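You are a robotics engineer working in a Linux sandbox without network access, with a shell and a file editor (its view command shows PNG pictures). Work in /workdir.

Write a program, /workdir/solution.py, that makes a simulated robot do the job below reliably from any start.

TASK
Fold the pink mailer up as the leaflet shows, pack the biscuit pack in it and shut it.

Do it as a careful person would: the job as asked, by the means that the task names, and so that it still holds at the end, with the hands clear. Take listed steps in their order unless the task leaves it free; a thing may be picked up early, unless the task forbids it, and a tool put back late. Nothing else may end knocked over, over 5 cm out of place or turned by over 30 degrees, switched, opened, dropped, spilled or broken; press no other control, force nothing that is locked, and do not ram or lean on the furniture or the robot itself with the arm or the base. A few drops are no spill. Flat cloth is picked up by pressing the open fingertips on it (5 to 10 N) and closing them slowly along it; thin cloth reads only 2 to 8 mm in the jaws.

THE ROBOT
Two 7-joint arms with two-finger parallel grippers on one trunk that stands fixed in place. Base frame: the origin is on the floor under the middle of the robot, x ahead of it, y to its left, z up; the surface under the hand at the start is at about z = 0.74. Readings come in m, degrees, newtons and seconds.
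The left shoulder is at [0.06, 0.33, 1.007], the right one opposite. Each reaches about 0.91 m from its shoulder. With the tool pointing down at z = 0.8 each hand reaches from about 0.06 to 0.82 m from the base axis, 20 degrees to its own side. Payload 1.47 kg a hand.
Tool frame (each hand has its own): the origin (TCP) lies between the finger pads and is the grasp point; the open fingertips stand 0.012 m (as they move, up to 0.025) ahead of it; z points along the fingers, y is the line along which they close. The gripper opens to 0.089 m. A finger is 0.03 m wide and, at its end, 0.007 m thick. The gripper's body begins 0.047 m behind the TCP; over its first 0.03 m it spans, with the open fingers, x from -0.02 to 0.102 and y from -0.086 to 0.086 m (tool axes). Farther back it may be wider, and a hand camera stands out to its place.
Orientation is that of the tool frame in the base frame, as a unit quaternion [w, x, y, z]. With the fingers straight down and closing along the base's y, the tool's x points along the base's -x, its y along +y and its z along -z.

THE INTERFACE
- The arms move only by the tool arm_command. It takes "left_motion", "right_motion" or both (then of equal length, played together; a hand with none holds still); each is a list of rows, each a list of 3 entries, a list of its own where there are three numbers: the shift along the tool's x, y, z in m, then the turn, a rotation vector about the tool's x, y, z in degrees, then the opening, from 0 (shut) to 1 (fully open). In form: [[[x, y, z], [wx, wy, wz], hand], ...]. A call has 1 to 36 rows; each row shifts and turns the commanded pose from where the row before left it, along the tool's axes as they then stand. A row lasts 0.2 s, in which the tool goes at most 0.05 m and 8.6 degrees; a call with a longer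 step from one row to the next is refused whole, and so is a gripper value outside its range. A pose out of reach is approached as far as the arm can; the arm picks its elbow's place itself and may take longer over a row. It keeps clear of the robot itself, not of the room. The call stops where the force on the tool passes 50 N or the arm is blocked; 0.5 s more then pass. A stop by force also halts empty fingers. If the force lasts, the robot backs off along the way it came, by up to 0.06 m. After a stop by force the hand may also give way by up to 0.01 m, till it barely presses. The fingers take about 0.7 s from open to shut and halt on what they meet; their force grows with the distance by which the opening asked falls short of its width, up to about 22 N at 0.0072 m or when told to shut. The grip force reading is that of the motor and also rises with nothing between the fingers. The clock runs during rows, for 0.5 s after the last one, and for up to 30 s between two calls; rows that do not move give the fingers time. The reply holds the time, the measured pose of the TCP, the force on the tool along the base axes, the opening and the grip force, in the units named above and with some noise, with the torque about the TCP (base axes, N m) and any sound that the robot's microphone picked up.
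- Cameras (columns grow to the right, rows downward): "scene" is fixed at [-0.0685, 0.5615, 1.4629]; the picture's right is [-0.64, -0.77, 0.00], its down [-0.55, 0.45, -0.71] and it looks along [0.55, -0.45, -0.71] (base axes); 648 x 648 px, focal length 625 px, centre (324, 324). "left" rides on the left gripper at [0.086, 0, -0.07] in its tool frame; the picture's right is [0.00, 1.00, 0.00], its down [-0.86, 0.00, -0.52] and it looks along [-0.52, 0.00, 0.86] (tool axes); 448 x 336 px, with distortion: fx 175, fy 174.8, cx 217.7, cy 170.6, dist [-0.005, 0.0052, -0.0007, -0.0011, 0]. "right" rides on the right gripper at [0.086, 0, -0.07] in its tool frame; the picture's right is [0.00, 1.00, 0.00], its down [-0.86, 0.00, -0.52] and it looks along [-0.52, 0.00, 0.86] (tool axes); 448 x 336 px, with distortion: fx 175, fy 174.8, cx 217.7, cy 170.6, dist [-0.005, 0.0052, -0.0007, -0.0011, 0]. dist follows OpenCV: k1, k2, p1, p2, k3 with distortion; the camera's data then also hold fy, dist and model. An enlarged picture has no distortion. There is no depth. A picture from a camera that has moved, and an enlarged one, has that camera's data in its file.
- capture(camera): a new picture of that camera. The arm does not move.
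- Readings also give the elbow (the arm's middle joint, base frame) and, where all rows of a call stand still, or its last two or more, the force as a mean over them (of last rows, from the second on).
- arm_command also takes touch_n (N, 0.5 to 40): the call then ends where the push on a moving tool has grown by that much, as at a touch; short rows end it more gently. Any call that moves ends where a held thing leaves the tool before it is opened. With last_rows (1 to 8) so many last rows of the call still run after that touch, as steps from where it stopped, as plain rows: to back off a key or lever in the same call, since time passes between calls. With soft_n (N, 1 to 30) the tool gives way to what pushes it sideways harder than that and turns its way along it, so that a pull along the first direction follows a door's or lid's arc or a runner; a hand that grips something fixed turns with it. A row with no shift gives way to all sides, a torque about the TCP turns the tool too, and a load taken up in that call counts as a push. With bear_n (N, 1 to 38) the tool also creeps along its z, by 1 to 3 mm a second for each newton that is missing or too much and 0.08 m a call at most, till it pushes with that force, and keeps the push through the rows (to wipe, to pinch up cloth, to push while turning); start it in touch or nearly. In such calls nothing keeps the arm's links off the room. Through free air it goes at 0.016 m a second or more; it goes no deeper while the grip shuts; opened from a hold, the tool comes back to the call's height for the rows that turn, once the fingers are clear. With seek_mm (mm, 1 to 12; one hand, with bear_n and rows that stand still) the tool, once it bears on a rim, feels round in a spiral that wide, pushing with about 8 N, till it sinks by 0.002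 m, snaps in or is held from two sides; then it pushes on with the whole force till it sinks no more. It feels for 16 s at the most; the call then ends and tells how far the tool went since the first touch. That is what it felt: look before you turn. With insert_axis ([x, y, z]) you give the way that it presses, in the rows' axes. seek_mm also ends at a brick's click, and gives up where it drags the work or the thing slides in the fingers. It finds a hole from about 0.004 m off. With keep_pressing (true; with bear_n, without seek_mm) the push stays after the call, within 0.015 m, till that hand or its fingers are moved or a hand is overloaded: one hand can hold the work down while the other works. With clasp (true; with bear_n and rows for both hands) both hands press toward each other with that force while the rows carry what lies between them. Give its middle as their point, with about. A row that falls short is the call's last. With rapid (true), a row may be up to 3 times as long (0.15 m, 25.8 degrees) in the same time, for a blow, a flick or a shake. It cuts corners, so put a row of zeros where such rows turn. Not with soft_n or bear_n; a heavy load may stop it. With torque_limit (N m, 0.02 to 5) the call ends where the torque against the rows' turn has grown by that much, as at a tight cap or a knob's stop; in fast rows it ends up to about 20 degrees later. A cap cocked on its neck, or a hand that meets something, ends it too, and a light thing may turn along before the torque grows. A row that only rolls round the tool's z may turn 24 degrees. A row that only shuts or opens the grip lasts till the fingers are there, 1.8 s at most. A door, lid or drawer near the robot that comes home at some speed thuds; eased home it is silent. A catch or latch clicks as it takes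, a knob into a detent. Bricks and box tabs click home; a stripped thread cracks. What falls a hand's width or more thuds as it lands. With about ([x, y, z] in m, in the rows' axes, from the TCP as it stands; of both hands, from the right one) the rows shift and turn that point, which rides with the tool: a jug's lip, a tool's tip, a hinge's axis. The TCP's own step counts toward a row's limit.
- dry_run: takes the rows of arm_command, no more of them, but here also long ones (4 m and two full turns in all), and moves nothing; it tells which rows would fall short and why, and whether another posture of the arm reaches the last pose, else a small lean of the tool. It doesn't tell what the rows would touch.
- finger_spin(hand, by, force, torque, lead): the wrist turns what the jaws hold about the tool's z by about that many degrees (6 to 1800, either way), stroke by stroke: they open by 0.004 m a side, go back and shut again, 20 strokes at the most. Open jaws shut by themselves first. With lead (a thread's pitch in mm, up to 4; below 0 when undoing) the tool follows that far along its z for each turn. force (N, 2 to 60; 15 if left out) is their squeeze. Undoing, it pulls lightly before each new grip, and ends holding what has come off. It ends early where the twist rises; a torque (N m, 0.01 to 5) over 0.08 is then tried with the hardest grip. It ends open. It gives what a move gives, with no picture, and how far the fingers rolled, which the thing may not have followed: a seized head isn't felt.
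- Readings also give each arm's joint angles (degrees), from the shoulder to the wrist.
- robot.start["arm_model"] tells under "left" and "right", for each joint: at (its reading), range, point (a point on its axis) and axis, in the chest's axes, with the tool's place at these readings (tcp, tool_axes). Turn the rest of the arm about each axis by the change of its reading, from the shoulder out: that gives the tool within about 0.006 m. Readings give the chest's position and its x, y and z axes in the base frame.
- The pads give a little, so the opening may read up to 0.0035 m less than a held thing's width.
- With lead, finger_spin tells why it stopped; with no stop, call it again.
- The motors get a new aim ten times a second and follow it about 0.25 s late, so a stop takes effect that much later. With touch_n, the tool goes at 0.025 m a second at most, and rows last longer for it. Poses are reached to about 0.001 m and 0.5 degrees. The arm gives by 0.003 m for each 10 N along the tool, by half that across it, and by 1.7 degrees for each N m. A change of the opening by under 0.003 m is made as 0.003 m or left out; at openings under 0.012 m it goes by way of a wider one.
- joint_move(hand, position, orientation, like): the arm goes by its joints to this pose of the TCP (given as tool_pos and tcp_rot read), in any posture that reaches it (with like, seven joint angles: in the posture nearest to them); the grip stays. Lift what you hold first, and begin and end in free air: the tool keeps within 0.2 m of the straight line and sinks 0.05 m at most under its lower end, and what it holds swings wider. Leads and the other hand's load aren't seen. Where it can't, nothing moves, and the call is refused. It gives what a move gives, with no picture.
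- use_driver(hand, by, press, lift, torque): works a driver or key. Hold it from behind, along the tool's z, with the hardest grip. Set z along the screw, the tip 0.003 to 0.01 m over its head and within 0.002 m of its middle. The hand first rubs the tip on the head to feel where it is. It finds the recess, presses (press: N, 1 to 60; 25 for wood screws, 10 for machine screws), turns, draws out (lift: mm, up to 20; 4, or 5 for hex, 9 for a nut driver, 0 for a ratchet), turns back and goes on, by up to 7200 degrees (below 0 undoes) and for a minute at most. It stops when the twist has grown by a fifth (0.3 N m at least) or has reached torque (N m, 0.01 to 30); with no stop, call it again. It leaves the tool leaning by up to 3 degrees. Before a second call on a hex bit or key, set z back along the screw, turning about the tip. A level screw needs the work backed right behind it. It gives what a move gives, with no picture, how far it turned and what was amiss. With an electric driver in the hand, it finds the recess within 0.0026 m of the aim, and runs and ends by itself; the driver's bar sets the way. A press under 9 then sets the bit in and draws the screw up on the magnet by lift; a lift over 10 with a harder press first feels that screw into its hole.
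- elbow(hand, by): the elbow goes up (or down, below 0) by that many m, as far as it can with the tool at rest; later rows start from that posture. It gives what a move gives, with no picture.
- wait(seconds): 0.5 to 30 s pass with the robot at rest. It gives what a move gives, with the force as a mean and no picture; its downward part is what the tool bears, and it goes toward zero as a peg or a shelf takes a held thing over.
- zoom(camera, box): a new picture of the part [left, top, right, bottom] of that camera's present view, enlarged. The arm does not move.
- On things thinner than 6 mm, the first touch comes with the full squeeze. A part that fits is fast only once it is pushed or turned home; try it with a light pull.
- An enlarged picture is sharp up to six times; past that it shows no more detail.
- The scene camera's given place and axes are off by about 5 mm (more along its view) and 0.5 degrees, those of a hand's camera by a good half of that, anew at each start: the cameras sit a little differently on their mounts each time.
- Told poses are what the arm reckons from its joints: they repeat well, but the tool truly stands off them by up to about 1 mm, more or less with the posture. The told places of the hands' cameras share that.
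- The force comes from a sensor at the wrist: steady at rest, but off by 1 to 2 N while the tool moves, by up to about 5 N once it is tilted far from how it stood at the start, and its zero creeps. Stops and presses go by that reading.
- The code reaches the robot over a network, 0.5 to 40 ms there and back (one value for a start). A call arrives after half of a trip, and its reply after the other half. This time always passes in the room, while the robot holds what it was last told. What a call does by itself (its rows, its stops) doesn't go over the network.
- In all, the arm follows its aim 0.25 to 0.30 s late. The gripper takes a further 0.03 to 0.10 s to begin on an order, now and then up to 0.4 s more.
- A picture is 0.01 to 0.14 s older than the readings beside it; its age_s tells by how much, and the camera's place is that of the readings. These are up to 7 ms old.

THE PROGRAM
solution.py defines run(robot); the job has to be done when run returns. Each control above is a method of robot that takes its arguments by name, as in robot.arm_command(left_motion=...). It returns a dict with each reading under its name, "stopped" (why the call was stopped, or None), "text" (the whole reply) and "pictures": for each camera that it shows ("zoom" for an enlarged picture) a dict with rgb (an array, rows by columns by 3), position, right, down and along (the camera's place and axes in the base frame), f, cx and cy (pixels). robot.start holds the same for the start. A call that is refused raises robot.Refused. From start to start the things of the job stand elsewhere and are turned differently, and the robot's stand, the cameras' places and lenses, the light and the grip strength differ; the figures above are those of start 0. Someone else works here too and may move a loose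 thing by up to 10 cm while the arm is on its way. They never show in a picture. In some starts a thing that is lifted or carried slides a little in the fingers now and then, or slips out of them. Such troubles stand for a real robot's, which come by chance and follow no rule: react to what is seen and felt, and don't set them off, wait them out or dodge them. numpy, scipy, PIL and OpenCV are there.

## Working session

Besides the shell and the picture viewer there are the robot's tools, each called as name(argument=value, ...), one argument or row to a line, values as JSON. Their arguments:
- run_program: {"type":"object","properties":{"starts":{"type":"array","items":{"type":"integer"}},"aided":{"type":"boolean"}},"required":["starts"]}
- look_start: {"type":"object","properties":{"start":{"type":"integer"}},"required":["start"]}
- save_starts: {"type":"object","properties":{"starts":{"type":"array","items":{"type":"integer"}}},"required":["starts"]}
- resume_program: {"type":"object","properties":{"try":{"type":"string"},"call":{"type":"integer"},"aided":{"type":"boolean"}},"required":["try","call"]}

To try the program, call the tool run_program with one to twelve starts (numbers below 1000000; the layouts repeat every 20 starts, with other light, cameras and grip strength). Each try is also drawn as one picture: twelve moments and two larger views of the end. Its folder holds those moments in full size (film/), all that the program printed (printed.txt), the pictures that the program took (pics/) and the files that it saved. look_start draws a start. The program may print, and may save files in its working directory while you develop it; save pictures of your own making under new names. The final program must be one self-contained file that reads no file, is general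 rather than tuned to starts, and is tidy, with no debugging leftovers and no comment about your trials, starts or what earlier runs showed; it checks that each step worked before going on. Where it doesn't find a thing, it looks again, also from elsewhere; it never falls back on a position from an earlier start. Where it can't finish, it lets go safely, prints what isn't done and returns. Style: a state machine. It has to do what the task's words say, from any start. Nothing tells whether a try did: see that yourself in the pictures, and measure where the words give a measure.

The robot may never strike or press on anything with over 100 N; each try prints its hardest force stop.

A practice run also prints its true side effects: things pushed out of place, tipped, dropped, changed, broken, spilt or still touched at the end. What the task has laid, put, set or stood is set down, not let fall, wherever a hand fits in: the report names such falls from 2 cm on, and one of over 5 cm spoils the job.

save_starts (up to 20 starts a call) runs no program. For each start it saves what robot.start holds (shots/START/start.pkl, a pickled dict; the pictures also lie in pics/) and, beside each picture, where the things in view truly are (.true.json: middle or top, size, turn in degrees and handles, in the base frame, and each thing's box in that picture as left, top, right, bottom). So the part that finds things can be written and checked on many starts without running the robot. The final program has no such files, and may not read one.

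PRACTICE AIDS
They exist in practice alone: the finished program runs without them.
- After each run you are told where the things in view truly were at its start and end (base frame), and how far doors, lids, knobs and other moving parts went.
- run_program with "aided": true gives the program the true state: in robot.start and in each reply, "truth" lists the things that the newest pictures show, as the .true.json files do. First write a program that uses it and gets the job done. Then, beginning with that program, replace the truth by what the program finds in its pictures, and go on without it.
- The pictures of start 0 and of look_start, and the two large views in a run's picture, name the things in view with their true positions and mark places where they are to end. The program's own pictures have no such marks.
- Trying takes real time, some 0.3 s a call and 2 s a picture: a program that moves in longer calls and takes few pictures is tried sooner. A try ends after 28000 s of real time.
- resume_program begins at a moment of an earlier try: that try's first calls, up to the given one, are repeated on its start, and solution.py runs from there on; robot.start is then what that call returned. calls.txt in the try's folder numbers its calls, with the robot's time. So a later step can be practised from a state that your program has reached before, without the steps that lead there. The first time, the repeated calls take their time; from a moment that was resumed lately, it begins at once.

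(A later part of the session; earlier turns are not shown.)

```bash
cd /workdir; sed -n 330,700p src/p4.py; cat src/dev.py; cat B LL
```

```text
                  at(-40, -150, 150, 0.68))

    def return_pack(self):
        """Set a pack that is still in the hand down where it was taken."""
        arms, spot = self.arms, self.pickup
        arms.loaded = False
        if arms.width('right') > PACK_WIDTH / 2:
            high = spot.point + 75 * Z
            arms.move('right', Step(np.r_[arms.goal['right'].point[:2], high[2]]), Step(high, spot.axes), speed=150)
            arms.feel('right', spot, 15)
            arms.move('right', Step(opening=0.7, rows=4), STILL)

    # ---- states

    def survey(self):
        """Learn from several views of the flat blank how the cameras really sit."""
        m, arms = self.mailer, self.arms
        self.park('left')
        views = []
        for hand, s in (('right', -1), ('left', 1)):
            for point, aim in (((90, 50 * s, 215), (130 - 20 * s, 0, 0)), ((40, 30 * s, 210), (10, 10, 190 - 50 * s))):
                arms.swing(hand, m.tip(point, m.aim(*aim)))
                views.append(self.eyes.view(hand, m.corners()))
            if hand == 'right':
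                self.park(hand)
                views.append(self.eyes.view('scene', m.corners()))
        self.eyes.calibrate(m, views)
        return ('crease_back',)

    def crease_back(self):
        """Turn the front of the blank up like a page, so that the lid end will stand off the table."""
        if self.mailer.angles['back'] < 13:
            self.pin('back wall')
            self.lift_edge('back', 7 + min(3, self.tries[('crease_back',)]), 1.6, 54, 60)
        self.pin('base')
        return ('crease_front',) if self.inspect_front()['back'] >= 13 else ('crease_back',)

    def crease_front(self):
        """Lift the front wall far enough for a finger to get under it."""
        if self.mailer.angles['front'] < 11:
            self.pin('base')
            self.lift_edge('front', 12 + min(3, self.tries[('crease_front',)]), 4.7, 45, 30)
        self.pin('left of base')
        return ('fold_front',) if self.inspect_front()['front'] >= 11 else ('crease_front',)

    def fold_front(self):
        """Fold the front wall well past upright and keep it there, so that it springs back to upright."""
        m, arms = self.mailer, self.arms
        self.pin('left of base')
        self.go('right', self.over_edge())
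        axes = m.aim(90, 5, 180)

        def at(angle):
            point, normal = folded('front', (-105.2 + 13 * (angle >= 85), GRIP, 0), {'front': angle})
            point = point - 13 * Z * (angle < 85) - 4 * GIVE * normal
            return m.tip(np.maximum(point, [-np.inf, -np.inf, 2]), axes, 0.5, 180)

        arms.move('right', *(m.tip((-115, GRIP, height), axes, 0.5, 180) for height in (60, 3)))
        arms.move('right', *map(at, (15, 22, 30, 40, 50, 60, 75, 90, 105, 120, 135, 145, 155)), STILL, speed=60)
        arms.wait(8)
        arms.move('right', *map(at, (140, 120, 100, 80, 60)), speed=60)
        arms.move('right', m.tip((-80, GRIP, 90), axes, 0.5, 180), m.tip((-100, GRIP, 150), axes, 0.5, 180))
        m.angles.update({'front': 86, 'left front ear': -10, 'right front ear': -10})
        return ('fold_back',) if self.look(SIDE, 'front', 'back')['front'] > 78 else ('fold_front',)

    def fold_back(self):
        """Get under the raised lid end, push it over and fold the back wall well past upright."""
        m, arms, v = self.mailer, self.arms, -35
        self.pin('right side')
        self.let_go('left')

        def under_edge(angle, depth, lean):
            edge, _ = folded('back', (253, v, 0), {'back': angle})
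            c, s = cos_sin(lean)
            return m.tip(edge + 13.5 * np.array([c, 0, -s]) - depth * np.array([s, 0, c]), m.aim(90, lean, 0))

        def on_face(angle, radius, lean):
            return m.touch('back', 52.5 + radius, v, m.aim(90, lean, 0), {'back': angle})

        start, beside = under_edge(12, 28, 8), m.tip((150, 190, 200), m.aim(90, 10, 90))
        behind = start.point + 8 * m.axes[:, 0]
        if m.angles['back'] < 28:
            arms.move('left', m.tip((40, 80, 150), m.aim(90, 15, 0)))
        else:
            arms.swing('left', beside)
            arms.move('left', m.tip((240, 150, 170), start.axes))
        arms.move('left', start._replace(point=behind + 140 * Z), Step(behind), start)
        arms.move('left', *(under_edge(*row) for row in (
            (22, 26, 10), (32, 24, 14), (42, 21, 18), (52, 18, 20), (62, 15, 20))), *(on_face(*row) for row in (
                (72, 186, 22), (84, 184, 30), (96, 175, 38), (106, 130, 40), (114, 80, 40), (122, 42, 38),
                (134, 42, 32))), speed=120)
        arms.move('left', on_face(146, 42, 30), on_face(154, 42, 30), on_face(162, 42, 30), STILL, speed=30)
        arms.wait(8)
        arms.move('left', *(on_face(angle, 42, lean) for angle, lean in (
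            (145, 30), (130, 34), (115, 38), (100, 42), (85, 45))), m.tip((110, v, 50), m.aim(90, 45, 0)), speed=60)
        arms.move('left', m.tip((150, v, 90), m.aim(90, 25, 0)), beside)
        arms.swing('left', m.tip((30, 190, 215), m.aim(130)))
        m.angles.update({'back': 86, 'left back ear': -15, 'right back ear': -15})
        return ('carry',) if self.look(SIDE, 'front', 'back', 'lid')['back'] > 78 else ('fold_back',)

    def carry(self):
        """Slide the mailer by its front wall to where both hands reach all round it."""
        m, arms = self.mailer, self.arms
        self.park('left')
        self.hold_front('right')
        x, y, heading = WORK_PLACE
        m.put(max(x, m.origin[0] - 10), y, heading)
        arms.move('right', m.tip((-52.5, -72, 20), m.aim(90, 8, -90)), STILL, speed=100, spin=15)
        self.holding['right'] = 'front wall', self.way_out('right', 0.45)
        m.angles['front'] = 90
        self.inspect('left', 'back', 'lid')
        arrived = np.hypot(m.origin[1] - y, 3 * (m.heading - heading)) < 20
        if not arrived:
            self.let_go('right')
        return ('fold_ear', 'left', 'back') if arrived else ('carry',)

    def fold_ear(self, hand, wall):
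        """Sweep an ear nearly flat against its wall, from where it springs back to square."""
        m, arms, s = self.mailer, self.arms, SIDE[hand]
        self.hold_front(OTHER[hand])
        ear = f'{hand} {wall} ear'
        self.inspect(hand, wall, 'lid', ear)
        if wall == 'back':
            axes, u, top = m.aim(180, 48, 112 * s), 66.5, 167
        else:
            axes, u, top = m.aim(180, 30 * (s > 0), 90 * s), -65.5, 163

        def at(angle):
            return m.touch(ear, u, s * (126 + 0.16 * max(0, 30 - angle)), axes, {**m.angles, ear: angle})

        start = at(-28)
        aside = start.point + m.axes @ [0, 25 * s * (wall == 'back'), 40]
        arms.swing(hand, start._replace(point=aside + m.axes @ [10, 45 * s, 150]), start)
        arms.move(hand, Step(aside), start)
        arms.move(hand, *map(at, (0, 25, 50, 75, 100, 120, 140, top)), STILL, speed=80)
        arms.wait(3 * self.tries['fold_ear', hand, wall])
        arms.move(hand, *map(at, (140, 110, 80, 60)), Step(at(60).point + m.axes @ [0, 40 * s, 70]), speed=100)
        m.angles[ear] = 92
        if not self.inspect(hand, wall, 'lid', ear)[ear] > 84:
            return 'fold_ear', hand, wall
        if wall == 'back':
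            return 'fold_ear', hand, 'front'
        return ('fold_ear', 'right', 'back') if hand == 'left' else ('square_back',)

    def square_back(self):
        """Bring the back wall upright, so that its ears lie low enough for the sides to roll over them."""
        m, arms = self.mailer, self.arms
        self.hold_front('left')
        if not self.inspect('right', 'back', 'lid')['back'] > 85:
            axes = m.aim(180)
            arms.move('right', *(m.tip(point, axes) for point in ((40, -130, 235), (140, -55, 235), (140, -55, 172))))
            arms.move('right', m.tip((56 - 6 * self.tries[('square_back',)], -55, 172), axes), STILL,
                      m.tip((100, -55, 172), axes), speed=80)
            arms.move('right', m.tip((100, -55, 235), axes), self.lookout('right'))
            if not self.look(['right'], 'back', 'lid')['back'] > 82:
                return ('square_back',)
        return 'raise_side', 'right'

    def hold_for_side(self, hand):
        if hand == 'right':
            self.hold_front('left')
        else:
            self.pinch('right', 'right wall', (-27, -89.8, 24), (180,), 0.4, 9.5)
            self.clear_away('left')

    def side_stands(self, hand):
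        return self.inspect(hand, *side_angles(hand, 0, 0, 0))[f'{hand} outer'] > 35

    def raise_side(self, hand):
        """Take a side up by its edge with the outer finger's pad; it curls as it rises."""
        m, arms, s, holder = self.mailer, self.arms, SIDE[hand], OTHER[hand]
        self.hold_for_side(hand)
        arms.clicks = 0
        if self.side_stands(hand):
            return 'roll_side', hand
        axes, held = m.aim(180, 7, 90 * s), arms.goal[holder]

        def at_edge(depth, height=1.5, rows=1):
            return m.tip((-27, s * (205.8 - depth), height), axes, 1, 90 * s, rows=rows)

        def at(outer, top, inner, below, opening):
            over = outer + top + inner > 83
            point, _ = folded(f'{hand} inner', (-27, s * (205.8 - below * over), 0), side_angles(hand, outer, top, inner))
            return m.tip(point - Z * below * (not over) - s * depth * Y, axes, opening, 90 * s)

        arms.move(hand, at_edge(-12, 80))
        arms.move_both({hand: [at_edge(-8), STILL], holder: [Step(held.point + 7 * Z)]})
        zero = arms.force(hand)
        for depth in np.arange(-1, 8, 1.5):
            arms.move(hand, at_edge(depth, rows=2), STILL)
            felt = s * (arms.force(hand) - zero) @ m.axes[:, 1]
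            if felt > 1.5:
                break
        depth += 0.55 * (4 - felt)
        path = [at(*row) for row in (
            (1, 3, 3, 4, 1), (3, 7, 7, 4, 1), (6, 12, 11, 4, 1), (12, 17, 14, 4, 1), (20, 21, 14, 5, 1),
            (30, 23, 14, 7, 0.8), (40, 24, 14, 10, 0.6), (52, 25, 14, 13, 0.4), (65, 26, 14, 14, 0.3),
            (78, 30, 14, 13, 0.25), (91, 38, 14, 12, 0.2), (91, 48, 14, 10, 0.17))]
        arms.move_both({hand: [at_edge(depth), path[0]._replace(rows=3), STILL], holder: [held._replace(rows=4)]})
        arms.move(hand, *path[1:], STILL, speed=60)
        arms.move(hand, *path[10:6:-1], m.tip((-27, 175 * s, 85), axes, 0.3, 90 * s),
                  m.tip((-27, 175 * s, 125), axes, 0.3, 90 * s), speed=100)
        m.angles.update(side_angles(hand, 48, 22, 4))
        return 'roll_side' if self.side_stands(hand) else 'raise_side', hand

    def roll_side(self, hand):
        """Roll a side over the ears till both of its tabs have clicked into their slots."""
        m, arms = self.mailer, self.arms
        self.hold_for_side(hand)
        if arms.clicks < 2:
            self.roll_and_press(hand)
        if arms.clicks < 2:
            return 'roll_side' if self.side_stands(hand) else 'raise_side', hand
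        m.angles.update(side_angles(hand, 90, 82, 98), back=89)
        self.loose -= {*side_angles(hand, 0, 0, 0), f'{hand} front ear', f'{hand} back ear'}
        if not self.inspect(hand, 'lid', f'{hand} outer')[f'{hand} outer'] > 84:
            return 'raise_side', hand
        return ('raise_side', 'left') if hand == 'right' else ('fold_wing', 'left')

    def roll_and_press(self, hand):
        """Roll a side in with the inner finger, then pinch it and push its tabs home."""
        m, arms, s = self.mailer, self.arms, SIDE[hand]
        axes = m.aim(180)

        def at(outer, top, inner, radius):
            point, normal = folded(f'{hand} inner', (-27, s * (153.1 + radius), 0), side_angles(hand, outer, top, inner))
            level = s * normal[1]
            point = point + normal * (max(3.25 * abs(level), 10.25 * level - 12 * normal[2]) - 1.5)
            gap = 62 if top + inner <= 95 else max(0, 91.45 - s * point[1])
            return m.tip(point, axes, gap / SPAN, -90 * s, 3.25)

        def on_wall(height, opening=0, rows=4):
            return m.tip((-27, 89.8 * s, height), axes, opening, rows=rows)

        arms.move(hand, *(m.tip((-27, 178 * s, height), axes, 0.7, -90 * s, 3.25) for height in (150, 68)))
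        arms.move(hand, *(at(*row) for row in (
            (62, 28, 5, 24), (78, 30, 5, 24), (92, 35, 10, 26), (92, 55, 15, 30), (92, 75, 15, 35), (92, 90, 15, 39),
            (91, 90, 35, 41), (91, 90, 50, 42))), speed=60)
        arms.move(hand, *(at(*row)._replace(rows=3) for row in ((91, 90, 62, 42), (91, 90, 72, 38), (91, 90, 81, 35))),
                  STILL, on_wall(24), STILL, speed=60)
        for _ in range(3):
            if arms.width(hand) > 10.5:
                arms.move(hand, Step(opening=0.22, rows=3), on_wall(15, 0.22, 2), on_wall(15), on_wall(21), STILL)
        arms.move(hand, arms.shifted(hand, -2 * Z - 10 * arms.give(hand), rows=3), STILL,
                  Step(opening=0.3, rows=5), on_wall(75, 0.3), m.tip((0, 90 * s, 75), axes, rows=3))
        arms.move(hand, m.tip((0, 90 * s, 59), axes), STILL, speed=60)
        for _ in range(4):
            clicked = arms.clicks >= 2
            arms.move(hand, arms.shifted(hand, -5 * arms.give(hand), rows=2), STILL)
            if clicked:
                break
        arms.move(hand, m.tip((0, 90 * s, 75), axes), m.tip((-10, 130 * s, 150), axes))

    def fold_wing(self, hand):
        """Sweep a wing round with the front finger and squeeze it to the lid, which the rear finger backs."""
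        m, arms, s = self.mailer, self.arms, SIDE[hand]
        self.hold_for_side(hand)
        wing = f'{hand} wing'
        self.inspect(hand, 'lid', wing)
        axes = m.aim(-90 * s, 60, 90 * s)

        def at(angle, lid):
            point, normal = folded(wing, (153.6, 116 * s, 0), {'back': 90, 'lid': lid, wing: angle})
            point = point - 15 * m.axes.T @ axes[:, 0] + 3.25 * abs(normal[0]) * normal
            return m.tip(point, axes, (60 if angle < 100 else 51.25 - point[0]) / SPAN, 180, 3.25)

        path = [at(*row) for row in ((-12, 0), (15, 8), (35, 9), (55, 7), (75, 3), (95, 0), (115, 0), (132, 0),
                                     (148, 0), (165, 0))]
        arms.swing(hand, path[0]._replace(point=path[0].point + m.axes @ [-20, 75 * s, 100]))
        arms.move(hand, Step(path[0].point + m.axes @ [4, 15 * s, 45]), path[0])
        arms.move(hand, *path[1:], STILL, speed=60)
        arms.wait(4 * self.tries['fold_wing', hand])
        arms.move(hand, *path[8:3:-1], Step(path[4].point + m.axes @ [0, 50 * s, 30]), speed=80)
        arms.move(hand, Step(path[4].point + m.axes @ [-20, 80 * s, 70], opening=0))
        m.angles[wing] = 93
        if not self.inspect(hand, 'lid', wing)[wing] > 89:
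            return 'fold_wing', hand
        return ('fold_wing', 'right') if hand == 'left' else ('fold_tuck',)

    def fold_tuck(self):
        """Pinch the tuck flap and crease it, laying the lid back so that the pack can go in."""
        m, arms = self.mailer, self.arms
        self.hold_front('left')
        self.inspect('right', 'lid', 'tuck')

        def at(lid, tuck, opening=0, radius=18):
            point, _ = folded('tuck', (207.2 + radius, -25, CARD / 2), {'back': 90, 'lid': lid, 'tuck': tuck})
            return m.tip(point, m.axes @ turn(-Y, lid + tuck) @ tool_axes(90, 15, -90), opening)

        lid, tuck = m.angles['lid'], m.angles['tuck']
        arms.move('right', at(lid, tuck, 0.4, 85), at(lid, tuck, 0.4), at(lid, tuck)._replace(rows=4))
        arms.move('right', *(at(min(lid, back), max(tuck, bent)) for back, bent in (
            (-15, 18), (-30, 40), (-42, 62), (-50, 82), (-54, 100))), STILL, speed=60)
        arms.wait(3)
        arms.move('right', at(-40, 78), at(-24, 55), at(-24, 55, 0.4)._replace(rows=3), at(-24, 55, 0.4, 85), speed=80)
        m.angles.update(lid=-24, tuck=55)
        angles = self.inspect('right', 'lid', 'tuck')
        return ('pack',) if angles['lid'] < -13 and angles['tuck'] > 22 else ('fold_tuck',)

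    def pack(self):
        """Bring the pack into the box, and see that it lies flat and clear of the flaps' way."""
        self.make_way()
        pack = self.find_pack()
        if not self.lies_right(pack):
            self.place_pack(self.pick_pack(pack))
        self.inspect('right', 'lid', 'tuck')
        pack = self.eyes.find_pack('right', TABLE + CARD, self.mailer.origin)
        return ('shut',) if pack and self.lies_right(pack) else ('pack',)

    def shut(self):
        """Turn the lid down with the rear finger while the front one steers the tuck flap into the box."""
        m, arms = self.mailer, self.arms
        self.inspect_from_both_sides('lid', 'tuck')
        start = m.angles['lid'], m.angles['tuck']

        def at(lid, tuck, press=1.0):
            point, normal = folded('tuck', (207.2 + 28, 0, 0), {'back': 90, 'lid': lid, 'tuck': tuck})
            lean = np.clip((lid - 10) / 3, -10, 12)
            gap = 29 / cos_sin(lid - lean)[0] - 2
            behind = 6.5 * np.clip((100 - lid - tuck) / 20, 0, 1)
            point = point - press * (4 * GIVE * normal + np.clip((lid - 35) / 4.5, 0, 7) * Z)
            return m.tip(point, m.aim(90, lean, 180), gap / SPAN, 180, behind)

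        def on_lid(lid, radius, lean):
            point, _ = folded('lid', (105.6 + radius, 0, 0), {'back': 90, 'lid': lid})
            return m.tip(point - 4 * Z, m.aim(90, lean, 180), 0.8, 0, rows=3)

        rows = [np.maximum(start, row) for row in ((-18, 64), (-8, 72), (5, 80), (20, 89), (30, 96), (40, 102),
                                                   (50, 109), (58, 114), (65, 115), (70, 111))]
        touch = at(*start, -0.5)
        arms.swing('left', touch._replace(point=touch.point + m.axes @ [0, 60, 70]))
        arms.move('left', Step(touch.point + m.axes @ [8, 0, 30]), touch)
        arms.move('left', *(at(*row, 0.6) for row in rows if row[0] <= 20), STILL, speed=50)
        stop = m.touch('back', 82.5, 0, m.aim(0, 35, -30), {'back': 90})
        away = Step(stop.point + m.axes @ [40, -20, 30]), Step(stop.point + m.axes @ [60, -100, 50])
        arms.move('right', arms.shifted('right', m.axes @ [0, -90, 0]))
        arms.swing('right', stop._replace(point=stop.point + m.axes @ [60, -200, 130]), stop)
        arms.move('right', *away[::-1], Step(stop.point + m.axes @ [15, 0, 0]))
        arms.move('right', Step(stop.point - 3 * m.axes[:, 0]), speed=50)
        arms.move('left', *(at(*row) for row in rows if row[0] > 20), STILL,
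                  on_lid(73, 48, 8), on_lid(82, 52, 5), on_lid(93, 54, 5), STILL, speed=50)
        arms.move('right', *away)
        arms.move('left', arms.shifted('left', 60 * Z), self.lookout('left'))
        return self.after_shutting()

    def press_lid(self):
        """Press home a lid whose flap is already in the box."""
        m, arms = self.mailer, self.arms
        axes = m.aim(160)
        arms.move('left', m.tip((-20, 0, 215), axes), m.tip((-20, 0, 110), axes))
        arms.move('left', m.tip((-20, 0, 52), axes), STILL, speed=50)
        arms.wait(5)
        arms.move('left', m.tip((-20, 0, 110), axes), self.lookout('left'))
        return self.after_shutting()

    def after_shutting(self):
        """Only a lid whose flap sticks in the box stays down; any other springs half open."""
        m = self.mailer
        self.arms.wait(2)
        m.angles.update(lid=90, tuck=90)
        if self.inspect_from_both_sides('lid', 'tuck')['lid'] > 88:
            return None
        return ('press_lid',) if m.angles['lid'] > 66 else ('shut',)


def run(robot):
    Job(robot).run()


# ================================================================ dev
import pickle, builtins, traceback
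np.set_printoptions(precision=1, suppress=True, linewidth=200)
_log = open('log.txt', 'w')
def print(*a):
    _log.write(' '.join(str(x) for x in a).replace('[ ', '[').replace('  ', ' ') + '\n'); _log.flush()
TN = {'front wall': 'front', 'back wall': 'back', 'lid': 'lid', 'tuck flap': 'tuck'}
for _s in SIDE:
    TN.update({f'{_s} front ear': f'{_s} front ear', f'{_s} back ear': f'{_s} back ear', f'{_s} lid wing': f'{_s} wing',
               f'{_s} outer wall': f'{_s} outer', f'{_s} wall top': f'{_s} top', f'{_s} inner wall': f'{_s} inner'})
def ab(n): return ''.join(w[0] for w in n.split()).upper()
class Spy:
    def __init__(s, robot):
        s.r = robot; s.Refused = robot.Refused; s.start = dict(robot.start); s.n = 0; s.now = {}; s.T = {}; s.ang = {}; s.clock = 0
        if 'arm_model' not in s.start:
            st = pickle.load(open('/workdir/shots/19/start.pkl', 'rb')); s.start['arm_model'] = st['arm_model']
        s.note(robot.start); s.last = robot.start
    def note(s, r):
        t = r.get('truth')
        if t:
            t = t['things'] if isinstance(t, dict) else t
            s.now = {x['name'].replace('pink mailer ', ''): x for x in t}; s.T.update(s.now)
            s.ang.update({TN[n]: x['now'] for n, x in s.now.items() if n in TN and 'now' in x})
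        if 'clock' in r: s.clock = r['clock']; s.last = r
    def __getattr__(s, name):
        def call(**kw):
            r = getattr(s.r, name)(**kw); s.n += 1; s.note(r)
            if r.get('stopped'): print('  STOP', s.n, r['stopped'][:110])
            h = re.findall(r'^heard.*', r.get('text', ''), re.M)
            if h: print('  ', s.n, *h)
            if name == 'joint_move' and VERBOSE: print('  jm', kw['hand'][0], np.round(kw['like']).astype(int), np.round(np.array(r[kw['hand'] + '_joint angles']) - kw['like']).astype(int))
            if name == 'arm_command' and VERBOSE:
                o = []
                for h in SIDE:
                    if h + '_motion' in kw:
                        f = np.array(r[h + '_contact_force']); q = np.array(r[h + '_joint angles'])
                        if np.linalg.norm(f) > 1.5 or abs(q[2]) > 25: o += [h[0], (JOB.mailer.axes.T @ f) if JOB.mailer else f, 'w%.1f' % (r[h + '_width'] * 1000)] + ([q.astype(int)] if abs(q[2]) > 25 else [])
                if o: print('  ', s.n, *o)
            if name in ('zoom', 'capture'):
                pic = r['pictures']['zoom' if name == 'zoom' else kw['camera']]
                m = JOB.mailer
                pickle.dump(dict(pic=pic, cam=kw['camera'], now=getattr(s, 'now', {}), T=dict(s.T), ang=dict(s.ang), state=STATE[0], tag=TAG[0], reading={k: v for k, v in s.last.items() if k.startswith(('left', 'right'))},
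                                 belief=(m.origin.copy(), m.heading, dict(m.angles)) if m else None), open('v%03d.pkl' % s.n, 'wb'))
            return r
        return call
    def pose(s):
        m = s.T['pink mailer']; return m['centre'][0] * 1000, m['centre'][1] * 1000, (m['yaw'] + 90 + 180) % 360 - 180
STATE = [None]; TAG = [None]; VERBOSE = 0
def show(spy):
    m = spy.T.get('pink mailer')
    return ('%.0f %.0f %.0f t%s ' % (*spy.pose(), m['tilt']) if m else '') + ' '.join('%s=%.0f' % (ab(n), a) for n, a in sorted(spy.ang.items()) if abs(a - SHOWN.get(n, 0)) > 1.5 and not SHOWN.update({n: a}))
SHOWN = {}
LASTFIT = [None]
_holds = Fit.support
def _h(self): LASTFIT[0] = self; return _holds(self)
Fit.support = _h
class LogEyes(Eyes):
    def err(s, m, creases=(), got=None):
        r = s.robot; f = LASTFIT[0]; ev = '%.0f/%.0f' % tuple(f.evidence().sum((1, 2))) if f else ''
        if 'pink mailer' not in r.T: return '%.0f %.0f %.0f %s ' % (*m.origin[:2], m.heading, ev) + ' '.join('%s=%.0f%s' % (ab(c), m.angles[c], '?' * bool(got and np.isnan(got[c]))) for c in creases)
        x, y, h = r.pose(); e = np.r_[-m.from_base(np.array([x, y, TABLE]))[:2], m.heading - h]
        return '%.0f %.0f %.0f e%s %s ' % (x, y, h, e, ev) + ' '.join('%s=%.0f%+.0f%s' % (ab(c), r.ang.get(c, 0), m.angles[c] - r.ang.get(c, 0), '?' * bool(got and np.isnan(got[c]))) for c in creases)
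    def search(s, m, creases):
        ok = Eyes.search(s, m, creases); print('  search', ok, s.robot.n, s.err(m, sorted(creases))); return ok
    def calibrate(s, m, views):
        Eyes.calibrate(s, m, views); print('  calib', s.err(m))
    def measure(s, m, hands, creases):
        TAG[0] = (s.robot.n, tuple(creases))
        try: got = Eyes.measure(s, m, hands, creases)
        except Setback: print('  BAD look', s.robot.n, s.err(m, creases)); raise
        finally: TAG[0] = None
        print('  look', s.robot.n, s.err(m, creases, got)); return got
    def find_pack(s, camera, floor=TABLE, near=None):
        p = Eyes.find_pack(s, camera, floor, near); t = s.robot.T.get('biscuit pack'); o = ''
        if t: o = 'true %s %.0f' % (np.array(t['centre']) * 1000, t['yaw']) + (' e%s %.0f' % (p.centre[:2] - np.array(t['centre'][:2]) * 1000, (p.along - t['yaw'] + 90) % 180 - 90) if p else '')
        print('  pack', s.robot.n, camera, p and '%s %.0f %.2f' % (JOB.mailer.from_base(p.centre)[:2], p.along, p.likeness), o); return p
def _wrap(name):
    f = getattr(Job, name)
    def g(self, *a):
        STATE[0] = (name, *a); print('==', name, *a, 'call', self.robot.n, 't=%.0f' % self.robot.clock)
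        if self.mailer: pickle.dump(dict(state=STATE[0], mailer=vars(self.mailer), holding={h: (n, [tuple(x) for x in w]) for h, (n, w) in self.holding.items()}, goal={h: tuple(g) for h, g in self.arms.goal.items()}, level=self.level, loose=self.loose, clicks=self.arms.clicks, n=self.robot.n, T=self.robot.T, ang=self.robot.ang, model=self.arms.model, eyes={k: v for k, v in vars(self.eyes).items() if k not in ('robot', 'arms')}), open('s%03d.pkl' % self.robot.n, 'wb'))
        if STOP_AT and STOP_AT(STATE[0], self): raise SystemExit
        return f(self, *a)
    setattr(Job, name, g)
for _n in 'survey crease_back crease_front fold_front fold_back carry fold_ear square_back raise_side roll_side fold_wing fold_tuck pack shut press_lid'.split(): _wrap(_n)
STOP_AT = None; RESUME = None; HOOK = None
def run(robot):
    global JOB
    st = pickle.load(open(RESUME, 'rb')) if RESUME else None
    if st and 'left_tool_pos' not in robot.start: robot.start = {**robot.start, **robot.arm_command(left_motion=[[[0, 0, 0], [0, 0, 0], float(st['goal']['left'][2])]])}; st['n'] += 1
    if st: robot.start = {**robot.start, 'pictures': {}}
    spy = Spy(robot); JOB = job = Job(spy); state = ('survey',)
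    job.eyes = LogEyes.__new__(LogEyes); job.eyes.__init__(spy, job.arms) if 'pictures' in spy.start and not st else vars(job.eyes).update(robot=spy, arms=job.arms)
    if st:
        job.mailer = Mailer(0, 0, 0); vars(job.mailer).update(st['mailer']); state = st['state']; spy.n = st['n']; spy.T = {**st['T'], **spy.T}; spy.ang = {**st['ang'], **spy.ang}
        job.holding = {h: (n, [Step(*x) for x in w]) for h, (n, w) in st['holding'].items()}; job.arms.goal = {h: Step(*g) for h, g in st['goal'].items()}
        job.level = st.get('level'); job.loose = st.get('loose', set()); job.arms.clicks = st.get('clicks', 0); job.arms.model = st['model']; vars(job.eyes).update(st['eyes'])
    try:
        if HOOK: state = HOOK(job) or state
        job.run(state, lost=not st)
    except SystemExit: pass
    except Exception: print(traceback.format_exc())
    print('end t=%.0f' % spy.clock, show(spy))
def stepwise(job, hand):
    """log true angles after every step of this hand's moves"""
    mv = job.arms.move
    def move(h, *steps, **kw):
        if h != hand or len(steps) < 4: return mv(h, *steps, **kw)
        for st in steps:
            mv(h, st, **kw); job.robot.capture(camera='scene'); m = job.mailer
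            print('    tip', m.from_base(job.arms.point(h) + job.arms.goal[h].axes[:, 2] * finger_reach(0)), 'w%.0f' % job.arms.width(h), *[(m.axes.T @ job.arms.force(x)).round() for x in SIDE], show(job.robot))
    job.arms.move = move

def rowwise(job, hand, when):
    """play row by row and log both hands"""
    pl = job.arms.play
    def play(tracks, **k):
        if not when(): return pl(tracks, **k)
        for i in range(len(next(iter(tracks.values())))):
            stop = pl({h: t[i:i + 1] for h, t in tracks.items()}, **k); a = job.arms; m = job.mailer
            print('   row', i, *[x for h in SIDE for x in (h[0], m.axes.T @ (a.point(h) - a.goal[h].point), (m.axes.T @ a.force(h)).round(), np.round(a.reading[h + '_joint angles']).astype(int))])
            if stop: return stop
    job.arms.play = play
#!/bin/bash
# dev build; extra python lines as arguments
cd /workdir; cat src/p1.py src/p2.py src/p3.py src/p4.py src/dev.py > solution.py; for a in "$@"; do echo "$a" >> solution.py; done; python -m py_compile solution.py
#!/bin/bash
# summary of the last run call
cd /workdir; n=${1:-$(ls runs | tail -1 | cut -d_ -f1)}
for d in runs/${n}_*; do echo "# $d"; python - $d <<'E'
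import sys,re
seen=set(); prev=''
for l in open(sys.argv[1]+'/log.txt'):
    l=l.rstrip()
    if l.startswith('=='):
        k=l.split(' call')[0]
        if k in seen: print('REPEAT',l,'|',prev)
        seen.add(k)
    elif l.startswith(' look'): prev=l
    elif re.match(r'Setback|The |Not|end|Trace|\w+Error| ?STOP| ?BAD',l): print(l[:200])
E
done
```

```bash
cd /workdir; export OMP_NUM_THREADS=1; ./B; tail -3 solution.py
```

```text
            print('   row', i, *[x for h in SIDE for x in (h[0], m.axes.T @ (a.point(h) - a.goal[h].point), (m.axes.T @ a.force(h)).round(), np.round(a.reading[h + '_joint angles']).astype(int))])
            if stop: return stop
    job.arms.play = play
```

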